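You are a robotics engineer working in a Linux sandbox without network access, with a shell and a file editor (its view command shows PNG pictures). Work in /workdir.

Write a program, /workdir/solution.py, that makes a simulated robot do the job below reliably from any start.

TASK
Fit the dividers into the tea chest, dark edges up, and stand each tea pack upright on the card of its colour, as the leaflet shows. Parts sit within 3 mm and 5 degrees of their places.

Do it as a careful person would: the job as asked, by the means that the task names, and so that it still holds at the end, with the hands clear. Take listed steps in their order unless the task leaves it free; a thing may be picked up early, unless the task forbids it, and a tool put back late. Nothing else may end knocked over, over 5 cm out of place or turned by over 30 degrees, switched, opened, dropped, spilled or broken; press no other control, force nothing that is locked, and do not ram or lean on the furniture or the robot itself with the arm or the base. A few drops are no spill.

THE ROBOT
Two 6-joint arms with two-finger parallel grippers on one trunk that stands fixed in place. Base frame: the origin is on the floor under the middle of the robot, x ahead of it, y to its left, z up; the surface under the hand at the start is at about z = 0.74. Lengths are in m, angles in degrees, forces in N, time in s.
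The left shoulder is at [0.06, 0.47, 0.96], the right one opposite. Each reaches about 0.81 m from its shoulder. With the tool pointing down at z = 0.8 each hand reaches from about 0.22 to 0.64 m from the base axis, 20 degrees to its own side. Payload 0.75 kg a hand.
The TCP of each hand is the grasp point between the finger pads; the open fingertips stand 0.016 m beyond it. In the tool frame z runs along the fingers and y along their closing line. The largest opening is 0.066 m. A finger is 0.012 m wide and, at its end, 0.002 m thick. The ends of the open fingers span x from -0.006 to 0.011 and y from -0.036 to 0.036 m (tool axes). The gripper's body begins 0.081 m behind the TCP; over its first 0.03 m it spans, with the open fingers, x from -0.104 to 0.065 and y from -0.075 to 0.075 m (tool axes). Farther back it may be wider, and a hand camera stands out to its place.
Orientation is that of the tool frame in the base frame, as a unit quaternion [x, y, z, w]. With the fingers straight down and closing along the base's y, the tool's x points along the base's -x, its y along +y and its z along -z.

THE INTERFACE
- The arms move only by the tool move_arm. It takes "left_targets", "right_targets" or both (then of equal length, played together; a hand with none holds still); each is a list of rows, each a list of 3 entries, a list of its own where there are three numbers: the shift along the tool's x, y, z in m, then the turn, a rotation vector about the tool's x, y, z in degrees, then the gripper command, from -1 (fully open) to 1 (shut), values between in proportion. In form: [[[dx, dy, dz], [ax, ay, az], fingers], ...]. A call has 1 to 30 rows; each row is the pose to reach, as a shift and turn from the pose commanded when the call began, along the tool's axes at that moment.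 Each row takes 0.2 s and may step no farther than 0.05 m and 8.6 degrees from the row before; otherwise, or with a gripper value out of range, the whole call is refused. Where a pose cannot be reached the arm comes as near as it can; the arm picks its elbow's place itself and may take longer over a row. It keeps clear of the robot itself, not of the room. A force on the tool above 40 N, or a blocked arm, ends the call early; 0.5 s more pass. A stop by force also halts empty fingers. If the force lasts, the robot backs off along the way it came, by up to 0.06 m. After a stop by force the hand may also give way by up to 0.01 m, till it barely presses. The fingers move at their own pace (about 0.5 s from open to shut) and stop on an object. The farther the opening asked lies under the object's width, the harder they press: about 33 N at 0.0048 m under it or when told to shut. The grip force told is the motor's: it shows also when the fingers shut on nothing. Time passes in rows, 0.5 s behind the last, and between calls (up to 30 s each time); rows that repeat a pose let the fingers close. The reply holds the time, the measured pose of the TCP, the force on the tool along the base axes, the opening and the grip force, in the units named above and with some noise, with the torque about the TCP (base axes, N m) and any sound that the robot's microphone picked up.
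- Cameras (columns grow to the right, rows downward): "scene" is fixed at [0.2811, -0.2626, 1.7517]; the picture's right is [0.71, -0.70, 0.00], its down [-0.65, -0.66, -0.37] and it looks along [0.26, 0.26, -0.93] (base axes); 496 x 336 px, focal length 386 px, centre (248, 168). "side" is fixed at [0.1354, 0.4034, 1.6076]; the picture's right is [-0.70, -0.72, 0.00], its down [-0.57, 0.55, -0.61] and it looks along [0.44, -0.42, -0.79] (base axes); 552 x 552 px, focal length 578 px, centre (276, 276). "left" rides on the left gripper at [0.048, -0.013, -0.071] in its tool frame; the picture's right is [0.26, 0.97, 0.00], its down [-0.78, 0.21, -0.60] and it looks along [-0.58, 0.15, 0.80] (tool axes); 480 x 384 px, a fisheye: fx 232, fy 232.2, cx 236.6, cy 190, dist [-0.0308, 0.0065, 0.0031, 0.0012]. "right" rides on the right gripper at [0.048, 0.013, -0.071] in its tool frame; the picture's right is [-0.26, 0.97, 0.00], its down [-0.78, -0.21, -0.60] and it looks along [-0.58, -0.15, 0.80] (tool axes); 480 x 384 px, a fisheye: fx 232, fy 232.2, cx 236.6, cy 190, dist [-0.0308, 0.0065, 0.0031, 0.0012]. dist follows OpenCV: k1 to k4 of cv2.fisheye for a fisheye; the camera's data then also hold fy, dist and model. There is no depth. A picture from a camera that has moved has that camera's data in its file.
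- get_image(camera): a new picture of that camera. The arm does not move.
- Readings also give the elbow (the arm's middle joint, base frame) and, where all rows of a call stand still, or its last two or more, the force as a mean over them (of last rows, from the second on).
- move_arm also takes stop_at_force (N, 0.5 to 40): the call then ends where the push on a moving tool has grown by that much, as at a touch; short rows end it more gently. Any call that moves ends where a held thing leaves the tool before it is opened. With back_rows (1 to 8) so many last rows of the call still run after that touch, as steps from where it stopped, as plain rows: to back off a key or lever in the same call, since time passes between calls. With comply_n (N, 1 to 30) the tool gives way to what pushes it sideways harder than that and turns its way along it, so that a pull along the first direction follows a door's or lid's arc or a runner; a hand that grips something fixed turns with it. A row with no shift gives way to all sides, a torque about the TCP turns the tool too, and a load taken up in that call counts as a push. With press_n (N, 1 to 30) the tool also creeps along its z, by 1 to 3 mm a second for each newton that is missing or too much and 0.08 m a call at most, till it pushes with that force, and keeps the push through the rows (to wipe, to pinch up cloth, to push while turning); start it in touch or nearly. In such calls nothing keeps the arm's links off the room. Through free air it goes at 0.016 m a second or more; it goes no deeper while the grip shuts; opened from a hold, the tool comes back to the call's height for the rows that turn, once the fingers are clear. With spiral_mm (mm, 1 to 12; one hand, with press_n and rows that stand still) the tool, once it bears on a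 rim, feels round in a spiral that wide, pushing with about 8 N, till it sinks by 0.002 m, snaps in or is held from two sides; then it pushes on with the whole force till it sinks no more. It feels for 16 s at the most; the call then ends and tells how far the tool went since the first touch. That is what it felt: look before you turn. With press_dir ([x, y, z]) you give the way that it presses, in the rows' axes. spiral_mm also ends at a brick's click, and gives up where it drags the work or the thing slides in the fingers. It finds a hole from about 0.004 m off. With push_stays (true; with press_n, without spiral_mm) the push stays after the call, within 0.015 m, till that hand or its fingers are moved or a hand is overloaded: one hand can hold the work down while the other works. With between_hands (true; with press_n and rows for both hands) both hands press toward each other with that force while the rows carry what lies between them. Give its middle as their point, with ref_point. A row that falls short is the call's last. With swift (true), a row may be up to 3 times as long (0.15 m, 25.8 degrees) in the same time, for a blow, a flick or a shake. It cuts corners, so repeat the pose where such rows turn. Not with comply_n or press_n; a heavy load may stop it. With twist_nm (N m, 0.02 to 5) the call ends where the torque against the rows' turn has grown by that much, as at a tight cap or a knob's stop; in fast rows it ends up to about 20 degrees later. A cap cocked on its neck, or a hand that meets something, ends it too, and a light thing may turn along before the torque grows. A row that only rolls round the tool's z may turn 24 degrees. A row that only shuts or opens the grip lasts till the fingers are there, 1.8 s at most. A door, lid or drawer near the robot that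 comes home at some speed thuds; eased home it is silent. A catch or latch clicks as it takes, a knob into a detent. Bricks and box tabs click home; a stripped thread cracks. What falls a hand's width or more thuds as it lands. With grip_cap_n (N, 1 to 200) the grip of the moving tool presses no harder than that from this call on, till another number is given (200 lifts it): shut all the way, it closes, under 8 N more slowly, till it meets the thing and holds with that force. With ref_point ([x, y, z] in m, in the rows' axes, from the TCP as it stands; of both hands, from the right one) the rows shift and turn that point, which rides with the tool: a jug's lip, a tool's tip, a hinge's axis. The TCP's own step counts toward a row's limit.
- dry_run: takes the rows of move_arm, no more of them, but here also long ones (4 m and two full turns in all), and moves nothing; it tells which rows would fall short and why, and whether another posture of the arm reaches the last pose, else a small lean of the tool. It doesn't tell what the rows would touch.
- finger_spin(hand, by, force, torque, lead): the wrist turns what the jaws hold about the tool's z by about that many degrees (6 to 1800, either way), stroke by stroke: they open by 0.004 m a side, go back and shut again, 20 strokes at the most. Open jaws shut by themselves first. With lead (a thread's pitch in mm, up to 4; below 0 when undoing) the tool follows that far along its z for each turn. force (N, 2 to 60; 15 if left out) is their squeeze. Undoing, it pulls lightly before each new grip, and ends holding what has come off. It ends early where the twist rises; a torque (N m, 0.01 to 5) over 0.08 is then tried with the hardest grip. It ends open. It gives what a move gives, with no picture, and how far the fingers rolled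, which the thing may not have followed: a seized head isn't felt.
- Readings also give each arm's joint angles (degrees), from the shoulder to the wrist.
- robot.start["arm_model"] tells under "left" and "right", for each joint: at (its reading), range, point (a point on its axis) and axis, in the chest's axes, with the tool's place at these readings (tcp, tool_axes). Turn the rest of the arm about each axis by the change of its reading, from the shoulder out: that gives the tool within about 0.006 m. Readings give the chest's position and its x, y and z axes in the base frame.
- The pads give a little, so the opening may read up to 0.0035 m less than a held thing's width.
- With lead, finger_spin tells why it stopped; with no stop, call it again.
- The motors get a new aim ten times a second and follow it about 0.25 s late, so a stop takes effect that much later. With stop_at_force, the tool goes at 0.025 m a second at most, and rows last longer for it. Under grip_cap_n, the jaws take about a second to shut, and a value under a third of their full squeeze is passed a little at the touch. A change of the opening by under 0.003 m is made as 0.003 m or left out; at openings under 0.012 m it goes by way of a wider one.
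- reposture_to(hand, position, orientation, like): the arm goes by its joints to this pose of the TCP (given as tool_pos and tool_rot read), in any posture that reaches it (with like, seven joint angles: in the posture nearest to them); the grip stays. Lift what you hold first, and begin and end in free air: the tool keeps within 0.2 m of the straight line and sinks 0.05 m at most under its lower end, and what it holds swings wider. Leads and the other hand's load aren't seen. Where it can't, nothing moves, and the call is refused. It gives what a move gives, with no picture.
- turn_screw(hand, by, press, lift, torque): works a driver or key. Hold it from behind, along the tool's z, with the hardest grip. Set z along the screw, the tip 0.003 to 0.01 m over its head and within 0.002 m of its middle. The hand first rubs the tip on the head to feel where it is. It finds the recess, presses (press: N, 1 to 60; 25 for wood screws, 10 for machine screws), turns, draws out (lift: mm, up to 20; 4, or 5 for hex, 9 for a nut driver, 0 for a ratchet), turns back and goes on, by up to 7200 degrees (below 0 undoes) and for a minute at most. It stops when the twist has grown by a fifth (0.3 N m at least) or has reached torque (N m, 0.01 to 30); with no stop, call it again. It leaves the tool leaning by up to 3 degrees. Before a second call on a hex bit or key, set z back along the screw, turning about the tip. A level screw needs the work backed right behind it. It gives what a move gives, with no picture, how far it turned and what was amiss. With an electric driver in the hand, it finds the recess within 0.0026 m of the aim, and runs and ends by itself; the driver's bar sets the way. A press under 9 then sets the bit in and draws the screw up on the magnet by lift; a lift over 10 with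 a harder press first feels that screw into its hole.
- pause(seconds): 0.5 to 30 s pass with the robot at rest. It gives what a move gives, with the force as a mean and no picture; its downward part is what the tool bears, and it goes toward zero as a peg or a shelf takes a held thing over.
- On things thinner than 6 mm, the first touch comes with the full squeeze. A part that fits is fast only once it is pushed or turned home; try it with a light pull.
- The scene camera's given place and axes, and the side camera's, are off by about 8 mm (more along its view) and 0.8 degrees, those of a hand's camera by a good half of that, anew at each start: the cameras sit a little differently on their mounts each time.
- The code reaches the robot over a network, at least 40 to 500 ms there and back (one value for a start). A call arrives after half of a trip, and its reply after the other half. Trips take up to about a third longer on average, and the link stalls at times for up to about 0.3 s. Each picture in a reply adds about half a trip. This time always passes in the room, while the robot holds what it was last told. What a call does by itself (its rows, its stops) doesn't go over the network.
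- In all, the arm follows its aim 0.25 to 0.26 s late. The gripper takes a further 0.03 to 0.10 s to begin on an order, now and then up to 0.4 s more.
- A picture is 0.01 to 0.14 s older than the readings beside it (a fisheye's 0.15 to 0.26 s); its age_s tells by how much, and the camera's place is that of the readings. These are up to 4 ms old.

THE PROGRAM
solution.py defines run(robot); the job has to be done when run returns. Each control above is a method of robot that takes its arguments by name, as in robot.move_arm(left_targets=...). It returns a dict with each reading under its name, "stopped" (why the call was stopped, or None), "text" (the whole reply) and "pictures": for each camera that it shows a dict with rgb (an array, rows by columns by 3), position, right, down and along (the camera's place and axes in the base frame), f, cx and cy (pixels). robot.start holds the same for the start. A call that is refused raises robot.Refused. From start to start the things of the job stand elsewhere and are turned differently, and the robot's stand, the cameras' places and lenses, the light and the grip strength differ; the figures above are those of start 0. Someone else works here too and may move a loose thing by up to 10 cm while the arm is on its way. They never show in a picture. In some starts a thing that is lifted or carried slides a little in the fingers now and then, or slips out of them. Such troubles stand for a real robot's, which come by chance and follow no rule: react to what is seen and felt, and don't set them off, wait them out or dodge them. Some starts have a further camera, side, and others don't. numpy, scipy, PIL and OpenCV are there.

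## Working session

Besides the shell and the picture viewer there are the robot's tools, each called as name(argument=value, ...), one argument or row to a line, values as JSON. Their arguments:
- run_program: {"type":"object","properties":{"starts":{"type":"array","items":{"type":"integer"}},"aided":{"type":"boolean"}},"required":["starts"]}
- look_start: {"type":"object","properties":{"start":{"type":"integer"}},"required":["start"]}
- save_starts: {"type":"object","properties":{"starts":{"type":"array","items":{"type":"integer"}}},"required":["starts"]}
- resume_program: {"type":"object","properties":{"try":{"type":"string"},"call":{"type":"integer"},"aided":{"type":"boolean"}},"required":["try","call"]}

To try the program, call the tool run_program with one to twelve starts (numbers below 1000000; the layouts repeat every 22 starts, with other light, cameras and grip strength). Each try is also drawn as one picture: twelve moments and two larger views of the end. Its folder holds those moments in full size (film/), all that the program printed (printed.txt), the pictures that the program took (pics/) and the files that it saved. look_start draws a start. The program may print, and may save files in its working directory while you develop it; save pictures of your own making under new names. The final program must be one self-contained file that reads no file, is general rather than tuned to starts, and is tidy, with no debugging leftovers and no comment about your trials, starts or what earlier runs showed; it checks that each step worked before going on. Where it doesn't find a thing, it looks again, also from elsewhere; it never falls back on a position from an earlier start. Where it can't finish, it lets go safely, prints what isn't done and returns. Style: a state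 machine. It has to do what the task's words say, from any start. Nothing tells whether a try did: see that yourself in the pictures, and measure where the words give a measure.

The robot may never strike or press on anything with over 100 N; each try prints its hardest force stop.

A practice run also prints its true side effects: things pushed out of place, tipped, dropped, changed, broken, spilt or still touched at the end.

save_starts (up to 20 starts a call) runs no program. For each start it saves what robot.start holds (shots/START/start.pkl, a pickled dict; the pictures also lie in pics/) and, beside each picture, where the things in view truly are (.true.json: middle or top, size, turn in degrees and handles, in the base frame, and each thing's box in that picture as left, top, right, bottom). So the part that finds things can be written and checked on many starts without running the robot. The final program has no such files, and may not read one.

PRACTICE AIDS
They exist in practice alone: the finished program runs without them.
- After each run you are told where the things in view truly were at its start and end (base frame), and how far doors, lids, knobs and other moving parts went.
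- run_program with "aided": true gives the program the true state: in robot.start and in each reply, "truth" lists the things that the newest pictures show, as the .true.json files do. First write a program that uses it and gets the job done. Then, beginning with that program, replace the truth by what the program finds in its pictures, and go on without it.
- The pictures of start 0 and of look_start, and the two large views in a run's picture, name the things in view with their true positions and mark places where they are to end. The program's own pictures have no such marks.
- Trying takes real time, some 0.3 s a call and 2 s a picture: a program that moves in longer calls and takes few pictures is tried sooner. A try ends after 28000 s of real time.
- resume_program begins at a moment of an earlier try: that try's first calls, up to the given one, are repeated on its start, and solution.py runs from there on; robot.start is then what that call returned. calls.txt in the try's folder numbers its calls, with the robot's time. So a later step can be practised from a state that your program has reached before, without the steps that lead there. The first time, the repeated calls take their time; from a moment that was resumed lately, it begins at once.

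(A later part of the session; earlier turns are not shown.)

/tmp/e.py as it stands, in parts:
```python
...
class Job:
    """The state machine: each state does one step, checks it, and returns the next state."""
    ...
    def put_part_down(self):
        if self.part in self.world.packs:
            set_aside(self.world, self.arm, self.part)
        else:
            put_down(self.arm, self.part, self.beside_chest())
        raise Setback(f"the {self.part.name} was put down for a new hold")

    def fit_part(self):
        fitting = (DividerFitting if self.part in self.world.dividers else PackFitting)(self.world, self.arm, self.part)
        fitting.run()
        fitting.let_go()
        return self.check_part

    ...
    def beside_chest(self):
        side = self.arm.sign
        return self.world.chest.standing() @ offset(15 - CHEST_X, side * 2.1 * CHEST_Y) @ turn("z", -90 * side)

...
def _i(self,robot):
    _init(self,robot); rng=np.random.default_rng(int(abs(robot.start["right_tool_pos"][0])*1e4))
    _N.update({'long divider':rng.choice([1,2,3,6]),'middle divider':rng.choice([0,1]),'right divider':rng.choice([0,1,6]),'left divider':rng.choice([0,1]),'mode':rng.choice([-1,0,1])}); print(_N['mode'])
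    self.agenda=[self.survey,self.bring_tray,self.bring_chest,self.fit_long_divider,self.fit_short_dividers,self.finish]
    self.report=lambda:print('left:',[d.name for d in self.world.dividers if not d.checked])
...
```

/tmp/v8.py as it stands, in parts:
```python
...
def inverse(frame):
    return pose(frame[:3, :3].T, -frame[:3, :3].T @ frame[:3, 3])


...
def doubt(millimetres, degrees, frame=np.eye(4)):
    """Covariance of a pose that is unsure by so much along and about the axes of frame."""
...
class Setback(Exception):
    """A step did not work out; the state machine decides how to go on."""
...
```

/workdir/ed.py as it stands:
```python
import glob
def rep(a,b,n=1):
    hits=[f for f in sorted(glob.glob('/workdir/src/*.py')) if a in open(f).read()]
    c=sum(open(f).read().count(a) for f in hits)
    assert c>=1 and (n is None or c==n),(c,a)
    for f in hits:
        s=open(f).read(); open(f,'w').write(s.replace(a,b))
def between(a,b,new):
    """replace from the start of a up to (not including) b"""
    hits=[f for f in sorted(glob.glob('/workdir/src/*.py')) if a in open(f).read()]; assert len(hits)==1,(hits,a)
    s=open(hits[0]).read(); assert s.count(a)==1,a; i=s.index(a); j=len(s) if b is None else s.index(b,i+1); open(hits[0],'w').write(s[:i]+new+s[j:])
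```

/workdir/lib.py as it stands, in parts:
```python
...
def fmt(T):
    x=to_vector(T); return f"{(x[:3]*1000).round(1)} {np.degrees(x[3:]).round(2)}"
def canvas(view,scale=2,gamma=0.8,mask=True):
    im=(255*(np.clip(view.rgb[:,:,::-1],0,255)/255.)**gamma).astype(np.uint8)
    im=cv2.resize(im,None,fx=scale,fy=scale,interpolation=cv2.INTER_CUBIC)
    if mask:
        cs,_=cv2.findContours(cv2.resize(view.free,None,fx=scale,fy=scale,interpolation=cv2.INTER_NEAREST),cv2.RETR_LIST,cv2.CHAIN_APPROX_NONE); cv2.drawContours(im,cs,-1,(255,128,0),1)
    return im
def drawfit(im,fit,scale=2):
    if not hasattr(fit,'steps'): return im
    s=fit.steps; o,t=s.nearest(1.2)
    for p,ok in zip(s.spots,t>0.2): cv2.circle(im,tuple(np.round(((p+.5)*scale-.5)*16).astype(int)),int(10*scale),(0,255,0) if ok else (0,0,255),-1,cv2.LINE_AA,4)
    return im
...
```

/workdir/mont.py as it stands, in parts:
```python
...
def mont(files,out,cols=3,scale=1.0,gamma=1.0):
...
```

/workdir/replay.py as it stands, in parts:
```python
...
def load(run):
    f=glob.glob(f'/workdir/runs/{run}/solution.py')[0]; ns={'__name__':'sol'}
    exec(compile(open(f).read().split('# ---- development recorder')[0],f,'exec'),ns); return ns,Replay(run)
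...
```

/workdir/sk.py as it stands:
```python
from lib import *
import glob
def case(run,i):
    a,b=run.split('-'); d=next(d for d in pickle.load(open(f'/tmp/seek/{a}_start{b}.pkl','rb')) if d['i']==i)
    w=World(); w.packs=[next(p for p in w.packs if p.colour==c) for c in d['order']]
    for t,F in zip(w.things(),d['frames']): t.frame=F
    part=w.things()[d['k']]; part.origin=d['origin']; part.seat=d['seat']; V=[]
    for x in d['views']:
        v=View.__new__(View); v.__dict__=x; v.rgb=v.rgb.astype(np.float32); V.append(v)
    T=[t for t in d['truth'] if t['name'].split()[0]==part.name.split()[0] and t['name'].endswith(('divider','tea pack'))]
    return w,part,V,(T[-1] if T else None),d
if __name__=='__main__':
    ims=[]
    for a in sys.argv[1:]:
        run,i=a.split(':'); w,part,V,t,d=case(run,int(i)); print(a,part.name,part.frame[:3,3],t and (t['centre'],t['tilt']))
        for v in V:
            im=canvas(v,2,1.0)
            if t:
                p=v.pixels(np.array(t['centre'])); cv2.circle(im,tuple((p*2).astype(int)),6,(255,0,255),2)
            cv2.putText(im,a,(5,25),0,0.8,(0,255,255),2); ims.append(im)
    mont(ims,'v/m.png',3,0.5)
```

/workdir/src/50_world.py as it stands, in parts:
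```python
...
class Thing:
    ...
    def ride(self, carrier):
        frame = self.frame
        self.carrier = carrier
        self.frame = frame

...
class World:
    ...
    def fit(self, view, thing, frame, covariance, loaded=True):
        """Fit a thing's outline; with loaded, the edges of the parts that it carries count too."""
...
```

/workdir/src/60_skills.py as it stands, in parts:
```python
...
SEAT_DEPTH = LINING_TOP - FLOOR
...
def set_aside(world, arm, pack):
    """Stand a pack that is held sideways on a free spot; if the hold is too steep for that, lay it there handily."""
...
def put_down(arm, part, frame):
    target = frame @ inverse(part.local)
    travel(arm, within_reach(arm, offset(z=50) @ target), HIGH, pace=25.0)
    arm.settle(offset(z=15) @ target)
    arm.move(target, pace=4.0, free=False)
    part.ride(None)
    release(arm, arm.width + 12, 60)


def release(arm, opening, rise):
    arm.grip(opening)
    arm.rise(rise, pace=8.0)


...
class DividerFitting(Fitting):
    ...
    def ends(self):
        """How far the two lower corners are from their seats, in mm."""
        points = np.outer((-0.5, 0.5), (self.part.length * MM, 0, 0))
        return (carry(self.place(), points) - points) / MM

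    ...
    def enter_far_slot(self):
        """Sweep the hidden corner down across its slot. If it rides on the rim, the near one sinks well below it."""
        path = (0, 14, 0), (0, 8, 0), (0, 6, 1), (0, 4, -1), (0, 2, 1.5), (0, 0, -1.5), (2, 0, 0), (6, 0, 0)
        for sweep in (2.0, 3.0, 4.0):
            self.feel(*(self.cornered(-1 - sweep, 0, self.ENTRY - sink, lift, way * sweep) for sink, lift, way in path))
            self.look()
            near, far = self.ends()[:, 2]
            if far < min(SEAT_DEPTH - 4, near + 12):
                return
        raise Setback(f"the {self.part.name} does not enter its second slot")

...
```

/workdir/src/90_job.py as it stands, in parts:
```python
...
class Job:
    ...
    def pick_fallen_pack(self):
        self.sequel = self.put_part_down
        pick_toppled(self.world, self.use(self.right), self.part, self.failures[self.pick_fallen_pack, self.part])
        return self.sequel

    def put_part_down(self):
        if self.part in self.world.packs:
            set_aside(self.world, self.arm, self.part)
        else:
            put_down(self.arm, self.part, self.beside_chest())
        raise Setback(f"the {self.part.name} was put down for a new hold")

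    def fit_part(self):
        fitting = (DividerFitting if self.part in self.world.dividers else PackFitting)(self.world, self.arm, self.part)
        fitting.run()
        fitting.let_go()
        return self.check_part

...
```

```bash
cd /workdir && cat seeks.py t_seek.py; ls -la /tmp/*.pkl /tmp/seek* 2>/dev/null | head -30
```

```text
"""collect seek cases: seeks.py RUN"""
import sys,pickle,replay,lib
from lib import np
run=sys.argv[1]; ns,rob=replay.load(run); ns['print']=lambda *a:None; out=[]
f=ns['World'].seek
def seek(w,views,part,reach):
    out.append(dict(run=run,i=rob.i,name=part.name,reach=reach,k=w.things().index(part),origin=part.origin,seat=part.seat,frames=[t.frame for t in w.things()],order=[p.colour for p in w.packs],views=[{**v.__dict__,'rgb':v.rgb.astype(np.float16)} for v in views],truth=[t for l in rob.log[rob.i-4:rob.i+1] for t in (l[2].get('truth') or [])]))
    f(w,views,part,reach)
ns['World'].seek=seek
try: ns['run'](rob)
except replay.Done: pass
pickle.dump(out,open(f'/tmp/seek/{run}.pkl','wb'))
import os; os.environ['OMP_NUM_THREADS']=os.environ['OPENBLAS_NUM_THREADS']='1'
from sk import *
from multiprocessing import Pool
def one(a):
    run,i=a.split(':'); w,part,V,t,d=case(run,int(i)); t0=time.time(); tag=f"{a} {d['name']}"
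    try: w.seek(V,part,max(.16,d['reach']))
    except Setback: return 0,f'{tag} LOST {w.dev:.2f} {time.time()-t0:.0f}s'
    c=(part.frame@part.middle)[:3,3]; T=[t for t in d['truth'] if t['name'].endswith(('divider','tea pack'))]
    t=min(T,key=lambda t:np.linalg.norm(c-t['centre'])); e=np.linalg.norm(c-t['centre'])*1e3; tilt=np.degrees(np.arccos(min(1,part.frame[2,2])))
    return e<12 and min(abs(tilt-t['tilt']),abs(180-tilt-t['tilt']))<6 and w.dev>.7,f"{tag} {w.dev:.2f} err {e:.0f} tilt {tilt:.0f}/{t['tilt']} {t['name'][:6]} {time.time()-t0:.0f}s"
A=sys.argv[1:] or [f"{d['run'][:3]}-{d['run'][9:]}:{d['i']}" for f in sorted(glob.glob('/tmp/seek/*.pkl')) for d in pickle.load(open(f,'rb'))]
R=Pool(2).map(one,A,1); print(sum(r[0] for r in R),'good of',len(R))
for r in R: print("  " if r[0] else "X ",r[1])
-rw-r--r-- 1 agent agent  1288688 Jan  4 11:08 /tmp/cands.pkl
-rw-r--r-- 1 agent agent    45222 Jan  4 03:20 /tmp/fc_027_start34.pkl
-rw-r--r-- 1 agent agent    49604 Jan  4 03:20 /tmp/fc_027_start43.pkl
-rw-r--r-- 1 agent agent    39572 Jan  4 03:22 /tmp/fc_027_start46.pkl
-rw-r--r-- 1 agent agent    50242 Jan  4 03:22 /tmp/fc_027_start47.pkl
-rw-r--r-- 1 agent agent    45842 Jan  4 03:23 /tmp/fc_027_start48.pkl
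-rw-r--r-- 1 agent agent    48368 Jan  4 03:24 /tmp/fc_027_start49.pkl
-rw-r--r-- 1 agent agent    45219 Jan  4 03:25 /tmp/fc_027_start50.pkl
-rw-r--r-- 1 agent agent    51586 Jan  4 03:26 /tmp/fc_027_start51.pkl
-rw-r--r-- 1 agent agent    43933 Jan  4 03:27 /tmp/fc_027_start52.pkl
-rw-r--r-- 1 agent agent    47729 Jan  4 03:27 /tmp/fc_027_start53.pkl
-rw-r--r-- 1 agent agent    52153 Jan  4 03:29 /tmp/fc_027_start54.pkl
-rw-r--r-- 1 agent agent    48205 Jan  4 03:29 /tmp/fc_027_start55.pkl
-rw-r--r-- 1 agent agent    43305 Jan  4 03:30 /tmp/fc_034_start57.pkl
-rw-r--r-- 1 agent agent    50184 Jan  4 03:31 /tmp/fc_034_start65.pkl
-rw-r--r-- 1 agent agent 71008449 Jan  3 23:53 /tmp/first.pkl
-rw-r--r-- 1 agent agent    36642 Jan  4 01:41 /tmp/held2.pkl
-rw-r--r-- 1 agent agent    48483 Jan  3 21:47 /tmp/lag.pkl
-rw-r--r-- 1 agent agent   176832 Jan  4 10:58 /tmp/res_log.pkl
-rw-r--r-- 1 agent agent     8194 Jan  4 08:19 /tmp/seek_a.txt
-rw-r--r-- 1 agent agent     8550 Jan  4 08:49 /tmp/seek_b.txt
-rw-r--r-- 1 agent agent     3044 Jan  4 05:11 /tmp/seek_new.txt

/tmp/seek:
total 591920
drwxr-xr-x  2 agent agent     4096 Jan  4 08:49 .
drwxrwxrwt 12 root  root      4096 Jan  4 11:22 ..
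-rw-r--r--  1 agent agent  7772438 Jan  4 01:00 023_start1.pkl
-rw-r--r--  1 agent agent 11655353 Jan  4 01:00 023_start13.pkl
-rw-r--r--  1 agent agent  7772475 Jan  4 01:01 023_start3.pkl
```

```bash
cd /workdir && cat sk.py; ls runs | grep ^055 | OMP_NUM_THREADS=1 xargs -P2 -n1 python3 seeks.py; python3 - <<'E'
import pickle,glob
for f in sorted(glob.glob('/tmp/seek/055*')): print(f,[(d['i'],d['name']) for d in pickle.load(open(f,'rb'))])
E
head -1 /tmp/seek_b.txt; grep divider /tmp/seek_b.txt | head -70
```

```text
from lib import *
import glob
def case(run,i):
    a,b=run.split('-'); d=next(d for d in pickle.load(open(f'/tmp/seek/{a}_start{b}.pkl','rb')) if d['i']==i)
    w=World(); w.packs=[next(p for p in w.packs if p.colour==c) for c in d['order']]
    for t,F in zip(w.things(),d['frames']): t.frame=F
    part=w.things()[d['k']]; part.origin=d['origin']; part.seat=d['seat']; V=[]
    for x in d['views']:
        v=View.__new__(View); v.__dict__=x; v.rgb=v.rgb.astype(np.float32); V.append(v)
    T=[t for t in d['truth'] if t['name'].split()[0]==part.name.split()[0] and t['name'].endswith(('divider','tea pack'))]
    return w,part,V,(T[-1] if T else None),d
if __name__=='__main__':
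    ims=[]
    for a in sys.argv[1:]:
        run,i=a.split(':'); w,part,V,t,d=case(run,int(i)); print(a,part.name,part.frame[:3,3],t and (t['centre'],t['tilt']))
        for v in V:
            im=canvas(v,2,1.0)
            if t:
                p=v.pixels(np.array(t['centre'])); cv2.circle(im,tuple((p*2).astype(int)),6,(255,0,255),2)
            cv2.putText(im,a,(5,25),0,0.8,(0,255,255),2); ims.append(im)
    mont(ims,'v/m.png',3,0.5)
140 good of 150
   023-1:86 long divider 0.83 err 10 tilt 0/0 long d 12s
   023-1:156 right divider 0.83 err 8 tilt 89/90 short  9s
   023-13:87 long divider 0.93 err 6 tilt 88/90 long d 12s
   023-13:136 middle divider 0.93 err 5 tilt 21/20 short  8s
   023-13:158 middle divider 0.95 err 4 tilt 21/20 short  8s
   023-3:75 long divider 0.96 err 4 tilt 93/90 long d 11s
   023-3:132 middle divider 0.91 err 4 tilt 89/90 short  10s
   023-8:72 long divider 0.95 err 7 tilt 91/90 long d 12s
   023-8:194 left divider 0.91 err 4 tilt 95/90 short  9s
   023-8:213 left divider 0.85 err 4 tilt 92/90 short  9s
   024-15:86 long divider 0.89 err 6 tilt 90/90 long d 12s
   024-15:106 long divider 0.92 err 6 tilt 91/90 long d 16s
   024-15:163 middle divider 0.95 err 4 tilt 20/20 short  17s
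   024-15:184 middle divider 0.77 err 2 tilt 94/90 short  46s
   024-20:92 long divider 0.95 err 6 tilt 91/90 long d 22s
   024-20:214 left divider 0.91 err 6 tilt 89/90 short  11s
   024-30:73 long divider 0.81 err 7 tilt 0/0 long d 27s
   024-30:82 long divider 0.80 err 6 tilt 1/0 long d 34s
X  024-30:91 long divider 0.70 err 9 tilt 2/0 long d 55s
   024-30:100 long divider 0.75 err 8 tilt 0/0 long d 61s
   024-5:87 long divider 0.93 err 4 tilt 91/90 long d 23s
   024-5:180 right divider 0.83 err 4 tilt 90/90 short  15s
   024-5:191 left divider 0.87 err 2 tilt 24/20 short  15s
   024-5:230 right divider 0.80 err 6 tilt 94/90 short  37s
   024-7:87 long divider 0.89 err 7 tilt 91/90 long d 16s
   024-7:138 middle divider 0.90 err 6 tilt 20/20 short  14s
   024-7:160 middle divider 0.82 err 8 tilt 96/90 short  16s
   024-8:72 long divider 0.84 err 7 tilt 89/90 long d 15s
   024-8:189 right divider 0.95 err 7 tilt 85/82 short  16s
   035-70:72 long divider 0.78 err 6 tilt 1/0 long d 53s
   035-70:81 long divider 0.76 err 6 tilt 1/0 long d 59s
   035-70:90 long divider 0.73 err 6 tilt 1/0 long d 57s
X  035-70:99 long divider LOST 0.56 58s
   035-73:142 right divider 0.88 err 7 tilt 1/0 short  20s
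   036-80:91 long divider 0.77 err 5 tilt 0/0 long d 63s
   036-80:102 long divider 0.84 err 5 tilt 0/0 long d 19s
   036-80:111 long divider 0.83 err 5 tilt 0/0 long d 17s
   036-80:120 long divider 0.80 err 5 tilt 0/0 long d 37s
   036-80:129 long divider 0.76 err 5 tilt 0/0 long d 39s
   045-123:112 middle divider 0.83 err 6 tilt 2/0 short  8s
   045-124:152 left divider 0.86 err 5 tilt 19/20 short  15s
   045-133:108 middle divider 0.87 err 11 tilt 2/0 short  9s
   045-70:99 middle divider 0.86 err 4 tilt 2/0 short  10sTraceback (most recent call last):
  File "/workdir/seeks.py", line 10, in <module>
    try: ns['run'](rob)
         ~~~~~~~~~^^^^^
  File "/workdir/runs/055_start137/solution.py", line 1913, in run
    Job(robot).run()
    ~~~~~~~~~~~~~~^^
  File "/workdir/runs/055_start137/solution.py", line 1611, in run
    state = state()
  File "/workdir/runs/055_start137/solution.py", line 1780, in fit_part
    fitting.run()
    ~~~~~~~~~~~^^
  File "/workdir/runs/055_start137/solution.py", line 1491, in run
    self.enter_far_slot()
    ~~~~~~~~~~~~~~~~~~~^^
  File "/workdir/runs/055_start137/solution.py", line 1930, in _far
    try: _ef(self)
         ~~~^^^^^^
  File "/workdir/runs/055_start137/solution.py", line 1513, in enter_far_slot
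    self.look()
    ~~~~~~~~~^^
  File "/workdir/runs/055_start137/solution.py", line 1926, in look
    t=min([t for t in REC.log[-1][2]['truth'] if t['name'].endswith(' divider')],key=lambda t:np.linalg.norm(np.array(t['centre'])-(d.frame@d.middle)[:3,3]))
                      ^^^
NameError: name 'REC' is not defined
Traceback (most recent call last):
  File "/workdir/seeks.py", line 10, in <module>
    try: ns['run'](rob)
         ~~~~~~~~~^^^^^
  File "/workdir/runs/055_start115/solution.py", line 1913, in run
    Job(robot).run()
    ~~~~~~~~~~~~~~^^
  File "/workdir/runs/055_start115/solution.py", line 1611, in run
    state = state()
  File "/workdir/runs/055_start115/solution.py", line 1780, in fit_part
    fitting.run()
    ~~~~~~~~~~~^^
  File "/workdir/runs/055_start115/solution.py", line 1491, in run
    self.enter_far_slot()
    ~~~~~~~~~~~~~~~~~~~^^
  File "/workdir/runs/055_start115/solution.py", line 1930, in _far
    try: _ef(self)
         ~~~^^^^^^
  File "/workdir/runs/055_start115/solution.py", line 1513, in enter_far_slot
    self.look()
    ~~~~~~~~~^^
  File "/workdir/runs/055_start115/solution.py", line 1926, in look
    t=min([t for t in REC.log[-1][2]['truth'] if t['name'].endswith(' divider')],key=lambda t:np.linalg.norm(np.array(t['centre'])-(d.frame@d.middle)[:3,3]))
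                      ^^^
NameError: name 'REC' is not defined
Traceback (most recent call last):
  File "/workdir/seeks.py", line 10, in <module>
    try: ns['run'](rob)
         ~~~~~~~~~^^^^^
  File "/workdir/runs/055_start144/solution.py", line 1913, in run
    Job(robot).run()
    ~~~~~~~~~~~~~~^^
  File "/workdir/runs/055_start144/solution.py", line 1611, in run
    state = state()
  File "/workdir/runs/055_start144/solution.py", line 1780, in fit_part
    fitting.run()
    ~~~~~~~~~~~^^
  File "/workdir/runs/055_start144/solution.py", line 1491, in run
    self.enter_far_slot()
    ~~~~~~~~~~~~~~~~~~~^^
  File "/workdir/runs/055_start144/solution.py", line 1930, in _far
    try: _ef(self)
         ~~~^^^^^^
  File "/workdir/runs/055_start144/solution.py", line 1513, in enter_far_slot
    self.look()
    ~~~~~~~~~^^
  File "/workdir/runs/055_start144/solution.py", line 1926, in look
    t=min([t for t in REC.log[-1][2]['truth'] if t['name'].endswith(' divider')],key=lambda t:np.linalg.norm(np.array(t['centre'])-(d.frame@d.middle)[:3,3]))
                      ^^^
NameError: name 'REC' is not defined
Traceback (most recent call last):
  File "/workdir/seeks.py", line 10, in <module>
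    try: ns['run'](rob)
         ~~~~~~~~~^^^^^
  File "/workdir/runs/055_start146/solution.py", line 1913, in run
    Job(robot).run()
    ~~~~~~~~~~~~~~^^
  File "/workdir/runs/055_start146/solution.py", line 1611, in run
    state = state()
  File "/workdir/runs/055_start146/solution.py", line 1780, in fit_part
    fitting.run()
    ~~~~~~~~~~~^^
  File "/workdir/runs/055_start146/solution.py", line 1491, in run
    self.enter_far_slot()
    ~~~~~~~~~~~~~~~~~~~^^
  File "/workdir/runs/055_start146/solution.py", line 1930, in _far
    try: _ef(self)
         ~~~^^^^^^
  File "/workdir/runs/055_start146/solution.py", line 1513, in enter_far_slot
    self.look()
    ~~~~~~~~~^^
  File "/workdir/runs/055_start146/solution.py", line 1926, in look
    t=min([t for t in REC.log[-1][2]['truth'] if t['name'].endswith(' divider')],key=lambda t:np.linalg.norm(np.array(t['centre'])-(d.frame@d.middle)[:3,3]))
                      ^^^
NameError: name 'REC' is not defined
Traceback (most recent call last):
  File "/workdir/seeks.py", line 10, in <module>
    try: ns['run'](rob)
         ~~~~~~~~~^^^^^
  File "/workdir/runs/055_start5/solution.py", line 1913, in run
    Job(robot).run()
    ~~~~~~~~~~~~~~^^
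  File "/workdir/runs/055_start5/solution.py", line 1611, in run
    state = state()
  File "/workdir/runs/055_start5/solution.py", line 1780, in fit_part
    fitting.run()
    ~~~~~~~~~~~^^
  File "/workdir/runs/055_start5/solution.py", line 1491, in run
    self.enter_far_slot()
    ~~~~~~~~~~~~~~~~~~~^^
  File "/workdir/runs/055_start5/solution.py", line 1930, in _far
    try: _ef(self)
         ~~~^^^^^^
  File "/workdir/runs/055_start5/solution.py", line 1513, in enter_far_slot
    self.look()
    ~~~~~~~~~^^
  File "/workdir/runs/055_start5/solution.py", line 1926, in look
    t=min([t for t in REC.log[-1][2]['truth'] if t['name'].endswith(' divider')],key=lambda t:np.linalg.norm(np.array(t['centre'])-(d.frame@d.middle)[:3,3]))
                      ^^^
NameError: name 'REC' is not defined
Traceback (most recent call last):
  File "/workdir/seeks.py", line 10, in <module>
    try: ns['run'](rob)
         ~~~~~~~~~^^^^^
  File "/workdir/runs/055_start34/solution.py", line 1913, in run
    Job(robot).run()
    ~~~~~~~~~~~~~~^^
  File "/workdir/runs/055_start34/solution.py", line 1611, in run
    state = state()
  File "/workdir/runs/055_start34/solution.py", line 1780, in fit_part
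    fitting.run()
    ~~~~~~~~~~~^^
  File "/workdir/runs/055_start34/solution.py", line 1491, in run
    self.enter_far_slot()
    ~~~~~~~~~~~~~~~~~~~^^
  File "/workdir/runs/055_start34/solution.py", line 1930, in _far
    try: _ef(self)
         ~~~^^^^^^
  File "/workdir/runs/055_start34/solution.py", line 1513, in enter_far_slot
    self.look()
    ~~~~~~~~~^^
  File "/workdir/runs/055_start34/solution.py", line 1926, in look
    t=min([t for t in REC.log[-1][2]['truth'] if t['name'].endswith(' divider')],key=lambda t:np.linalg.norm(np.array(t['centre'])-(d.frame@d.middle)[:3,3]))
                      ^^^
NameError: name 'REC' is not defined
Traceback (most recent call last):
  File "/workdir/seeks.py", line 10, in <module>
    try: ns['run'](rob)
         ~~~~~~~~~^^^^^
  File "/workdir/runs/055_start51/solution.py", line 1913, in run
    Job(robot).run()
    ~~~~~~~~~~~~~~^^
  File "/workdir/runs/055_start51/solution.py", line 1611, in run
    state = state()
  File "/workdir/runs/055_start51/solution.py", line 1780, in fit_part
    fitting.run()
    ~~~~~~~~~~~^^
  File "/workdir/runs/055_start51/solution.py", line 1491, in run
    self.enter_far_slot()
    ~~~~~~~~~~~~~~~~~~~^^
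  File "/workdir/runs/055_start51/solution.py", line 1930, in _far
    try: _ef(self)
         ~~~^^^^^^
  File "/workdir/runs/055_start51/solution.py", line 1513, in enter_far_slot
    self.look()
    ~~~~~~~~~^^
  File "/workdir/runs/055_start51/solution.py", line 1926, in look
    t=min([t for t in REC.log[-1][2]['truth'] if t['name'].endswith(' divider')],key=lambda t:np.linalg.norm(np.array(t['centre'])-(d.frame@d.middle)[:3,3]))
                      ^^^
NameError: name 'REC' is not defined
Traceback (most recent call last):
  File "/workdir/seeks.py", line 10, in <module>
    try: ns['run'](rob)
         ~~~~~~~~~^^^^^
  File "/workdir/runs/055_start8/solution.py", line 1913, in run
    Job(robot).run()
    ~~~~~~~~~~~~~~^^
  File "/workdir/runs/055_start8/solution.py", line 1611, in run
    state = state()
  File "/workdir/runs/055_start8/solution.py", line 1780, in fit_part
    fitting.run()
    ~~~~~~~~~~~^^
  File "/workdir/runs/055_start8/solution.py", line 1491, in run
    self.enter_far_slot()
    ~~~~~~~~~~~~~~~~~~~^^
  File "/workdir/runs/055_start8/solution.py", line 1930, in _far
    try: _ef(self)
         ~~~^^^^^^
  File "/workdir/runs/055_start8/solution.py", line 1513, in enter_far_slot
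    self.look()
    ~~~~~~~~~^^
  File "/workdir/runs/055_start8/solution.py", line 1926, in look
    t=min([t for t in REC.log[-1][2]['truth'] if t['name'].endswith(' divider')],key=lambda t:np.linalg.norm(np.array(t['centre'])-(d.frame@d.middle)[:3,3]))
                      ^^^
NameError: name 'REC' is not defined
```

```bash
cd /workdir && sed -i "s/^try: ns\['run'\](rob)/replay.play(ns,rob)/; /^except replay.Done: pass/d" seeks.py && ls runs | grep ^055 | OMP_NUM_THREADS=1 OPENBLAS_NUM_THREADS=1 xargs -P2 -n1 python3 seeks.py 2>&1 | tail -5; python3 - <<'E'
import pickle,glob
for f in sorted(glob.glob('/tmp/seek/055*')): print(f,[(d['i'],d['name']) for d in pickle.load(open(f,'rb'))])
from sk import *
w,part,V,t,d=case('055-146',103)
print(fmt(part.frame),t and t['centre'])
frame,cov=part.frame,doubt(5,(10,3,3),part.middle); ims=[]
for v in V:
    f=w.fit(v,part,frame,cov); frame,cov=f.frame,4*f.covariance+doubt(1,1); print(f.quality,f.count,fmt(inverse(part.frame)@frame))
    im=canvas(v,2,mask=False); drawfit(im,f); ims.append(im)
for v in V:
    f=w.fit(v,part,frame,doubt(.7,.5)); print(f.quality,f.count)
    f=w.fit(v,part,part.frame,doubt(2,1)); print('   ',f.quality,f.count,fmt(inverse(part.frame)@f.frame))
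    im=canvas(v,2,mask=False); drawfit(im,f); ims.append(im)
mont([i[:450,150:800] for i in ims],'v/m.png',3,0.8)
E
```

```text
/tmp/seek/055_start115.pkl [(117, 'long divider')]
/tmp/seek/055_start137.pkl [(120, 'long divider')]
/tmp/seek/055_start144.pkl [(191, 'right divider')]
/tmp/seek/055_start146.pkl [(103, 'long divider'), (119, 'long divider'), (128, 'long divider'), (137, 'long divider'), (146, 'long divider'), (157, 'long divider'), (170, 'long divider')]
/tmp/seek/055_start34.pkl []
/tmp/seek/055_start5.pkl [(119, 'long divider')]
/tmp/seek/055_start51.pkl []
/tmp/seek/055_start8.pkl [(110, 'long divider')]
[249.2 181.8 740.3] [ -0.07  -0.58 -87.79] [0.251, 0.181, 0.763]
0.47600918690944194 309 [ 3.2 -0.7 -2. ] [-9.45  0.92 -0.44]
0.27154886501545344 309 [ 3.2 -1.7 -1.8] [-7.76  1.16 -0.09]
0.33224802307773127 309 [ 4.9  0.1 -2. ] [-8.27  0.47 -0.08]
0.46961980185025476 309
    0.37697371849204125 309 [ 3.3  7.1 -1.3] [ 0.22  0.83 -0.43]
0.26196478742667273 309
    0.5974075030339976 309 [ 3.3 -1.8 -0.7] [-0.58  0.27 -0.72]
0.3290533305481377 309
    0.7986731323983924 309 [ 3.4 -0.1  0. ] [ 0.9   0.1  -0.33]
```

View /workdir/v/m.png

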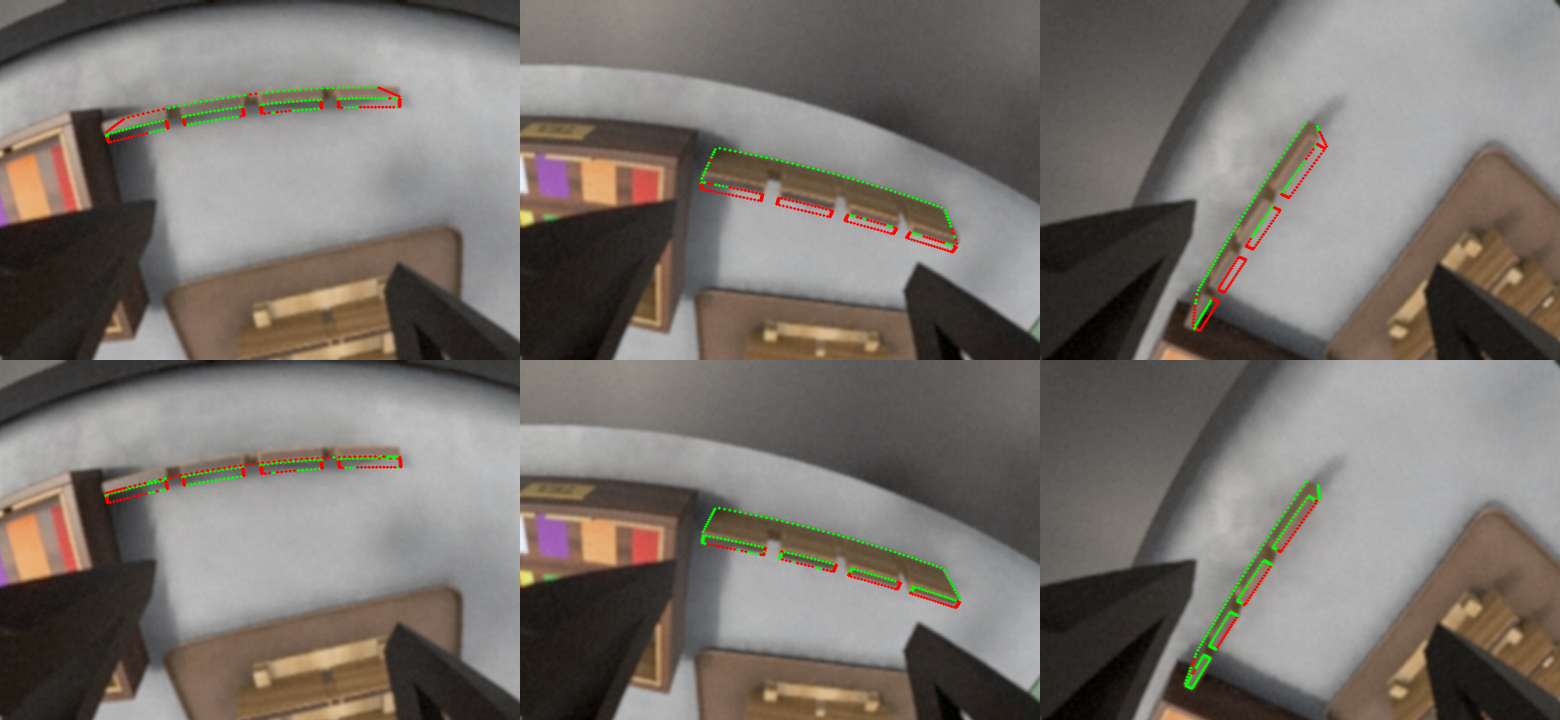

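```bash
cd /workdir && cat > /tmp/p.py <<'E'
from ed import *
between('    def put_part_down(self):','    def fit_part(self):','''    def put_pack_down(self):
        set_aside(self.world, self.arm, self.part)
        raise Setback(f"the {self.part.name} was put down for a new hold")

    def put_divider_down(self):
        put_down(self.arm, self.part, self.beside_chest())
        return self.pick_part

''')
rep('''        self.sequel = self.put_part_down
        pick_toppled''','''        self.sequel = self.put_pack_down
        pick_toppled''')
rep('''                self.sequel = self.put_part_down''','''                self.sequel = self.put_pack_down if part in self.world.packs else self.put_divider_down''')
rep('''    part.ride(None)
    release(arm, arm.width + 12, 60)''','''    part.ride(None)
    part.astray = True
    release(arm, arm.width + 12, 60)''')
E
python3 - < /tmp/p.py; grep -n "astray" src/*.py; sed -n 108,264p runs/055_start146/trace.txt | grep -v "fit \|TEXT" | cut -c1-200
```

```text
src/50_world.py:12:        self.carrier, self.local, self.astray, self.lost = None, None, False, False
src/50_world.py:224:        """Find a thing again: standing free, in the chest, in the holder, or astray."""
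src/50_world.py:225:        if thing.carrier is None and not thing.astray:
src/50_world.py:281:            part.carrier, part.local, part.astray = None, best, True
src/60_skills.py:257:    part.astray = True
src/90_job.py:214:        elif part.astray and (self.world.lettering(view, part) or 1.0) < 0.2:
  63 STATE fit_part long divider t=116
  63   > run
  64    move l [323. -13. 866.] err [-1.   1.   0.7] [ 0.1  0.1 -0.2] w=6.9 F=[-0.7, 1.8, 1.2]  at [ 8.8 -0.8 67.   6.2 -1.4 98.6]
  65    SEEN [ 8.4 -1.2 69.1  6.2 -1.  98.5] [ 7.3 -1.1 83.8] [ 0.18 -8.87  0.06]
  65   > enter_near_slot
  66    move l [324. -13. 835.] err [ 0.6 -0.1  0.2] [-0.1 -0.1 -0.3] w=6.9 F=[1.0, -0.5, -0.1]  at [10.3  1.  36.2  7.5  0.1 68.7]
  67    move l [324. -13. 835.] err [ 0.9  0.8 -0.1] [ 0.  -0.1  0.1] w=6.9 F=[0.2, -0.1, -1.5]  at [ 9.2  0.9 36.1  6.6  1.1 68. ]
  68    move l [324. -13. 835.] err [ 1.5 -0.9  2. ] [-0.1 -0.2  0.1] w=6.9 F=[-1.4, 2.1, -2.1]  at [11.1  1.5 38.   8.3  1.7 70.5]
  69    move l [324. -13. 835.] err [ 0.3 -0.3  0.9] [ 0.  -0.1  0. ] w=6.9 F=[0.8, -0.6, -0.6]  at [10.3  0.3 37.1  7.6  0.4 69. ]
  70    FEEL l [323.  -2. 835.] err [-1.4 -0.5  0.7] [-0.1 -0.   0. ] w=6.9 F=[1.9, -4.8, -1.5]  at [-0.5 -1.4 36.8 -3.3 -1.4 69. ]
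  71    SEEN [ 0.3 -1.2 36.4 -2.4 -1.4 68.5] [-1.1 -1.3 52.5] [ 0.09 -9.68 -0.03]
  71   > enter_far_slot
  72    FEEL l [325.  -7. 817.] err [-0.8 -0.9  4.3] [-0.3 -0.2 -0. ] w=6.9 F=[-1.3, 1.6, 2.9]  at [-1.9 -0.7 34.1 -1.9  4.3 35.2]
  73    SLID long divider [1.9 0.4 0.7] [ 0.1  -4.13  0.41]
  73    SEEN [-0.  -0.  27.9 -0.7  6.4 42.8] [-0.4  3.2 35.4] [ 0.27 -4.47  1.95]
  73 PRINT X long  6 out [0.776, 0.844] [28. 43.] lean 7
  74    FEEL l [325.  -7. 818.] err [-1.4  0.5  2.3] [0.  0.2 0.1] w=6.9 F=[-1.2, 2.4, 2.9]  at [-4.6 -1.6 32.6 -4.6  3.7 32.5]
  75    SLID long divider [ 1.4  0.2 -1.5] [-0.19 -2.69  0.02]
  75    SEEN [-0.9 -0.  26.6 -1.2  4.5 35.5] [-1.   2.2 31.1] [-0.4  -2.66  1.34]
  75 PRINT X long  5 out [0.775, 0.844] [27. 35.] lean 4
  76    FEEL l [322.  -9. 804.] err [ 2.4  1.5 14. ] [-0.2 -0.1  0.5] w=6.9 F=[-4.4, 9.7, 19.0]  at [-1.2  2.  27.7 -1.2  3.5 28.4]
  76   > finish
  77    FEEL l [322.  -9. 808.] err [2.6 1.1 9.4] [-0.1 -0.1  0.3] w=6.9 F=[-0.8, 2.0, 6.9]  at [-0.9  2.4 27.3 -0.9  3.4 27.8]
  78    SLID long divider [ 3.  -0.1  4.3] [-0.12 -5.94  0.18]
  78    SEEN [ 1.7  0.5 22.2  0.5  3.6 42.5] [ 1.1  2.1 32.3] [-0.03 -6.13  0.92]
  79    FEEL l [323. -11. 810.] err [1.6 0.7 7.3] [-0.3 -0.2  0.5] w=6.9 F=[-0.8, 2.7, 3.3]  at [-0.5  1.1 29.2 -0.5  2.9 30.2]
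  80    SLID long divider [ 2.7 -0.1  3.7] [-0.2  -6.07  0.02]
  80    SEEN [ 1.7  0.6 23.3  0.5  3.3 44.3] [ 1.1  2.  33.8] [-0.06 -6.33  0.8 ]
  81    FEEL l [323. -13. 810.] err [ 0.9 -1.   6.4] [-0.6 -0.2  0.1] w=6.9 F=[-1.3, 1.6, -1.3]  at [ 1.4  0.8 29.4  1.4  1.2 31.4]
  82    SLID long divider [ 2.  -0.1  2.4] [-0.13 -5.3  -0.46]
  82    SEEN [ 1.2 -0.7 23.3  0.2 -0.1 43.1] [ 0.7 -0.4 33.2] [ 0.03 -5.94  0.19]
  84    FEEL l [324. -17. 809.] err [-1.2 -1.6  1.8] [-0.1  0.   0.2] w=6.9 F=[0.4, -2.5, -0.9]  at [ 1.6 -1.6 24.9  1.6 -0.8 25.3]
  85    SLID long divider [3.8 0.4 1.6] [-0.05 -9.12  0.01]
  85    SEEN [ 9.4 -0.2 11.6  6.9 -0.9 42.5] [ 8.1 -0.6 27. ] [-0.11 -9.32 -0.24]
  85 PRINT fit_part: the long divider does not go home
```

```bash
cd /workdir && cat > /tmp/p.py <<'E'
from ed import *
rep('''            near, far = self.ends()[:, 2]
            if far < min(SEAT_DEPTH - 4, near + 12):
''','''            (_, _, near), (_, aside, far) = self.ends()
            if far < min(SEAT_DEPTH - 4, near + 12) and abs(aside) < 2.5:
''')
E
python3 - < /tmp/p.py; sed -i "s/rng.choice(\[1,2,3,6\])/rng.choice([1,2,3,4])/" tail_miss.py
cat >> tail_miss.py <<'E'
_fp=Job.fit_part
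def fit_part(self):
    if self.part.name in('long divider','left divider') and self.failures[self.fit_part,self.part]==(1 if self.part.name[1]=='o' else -1): raise Setback('forced')
    return _fp(self)
Job.fit_part=fit_part
E
cat src/90_job.py tail_miss.py > /tmp/e.py; ./build.sh dev /tmp/e.py
```

```text
1968 solution.py
```

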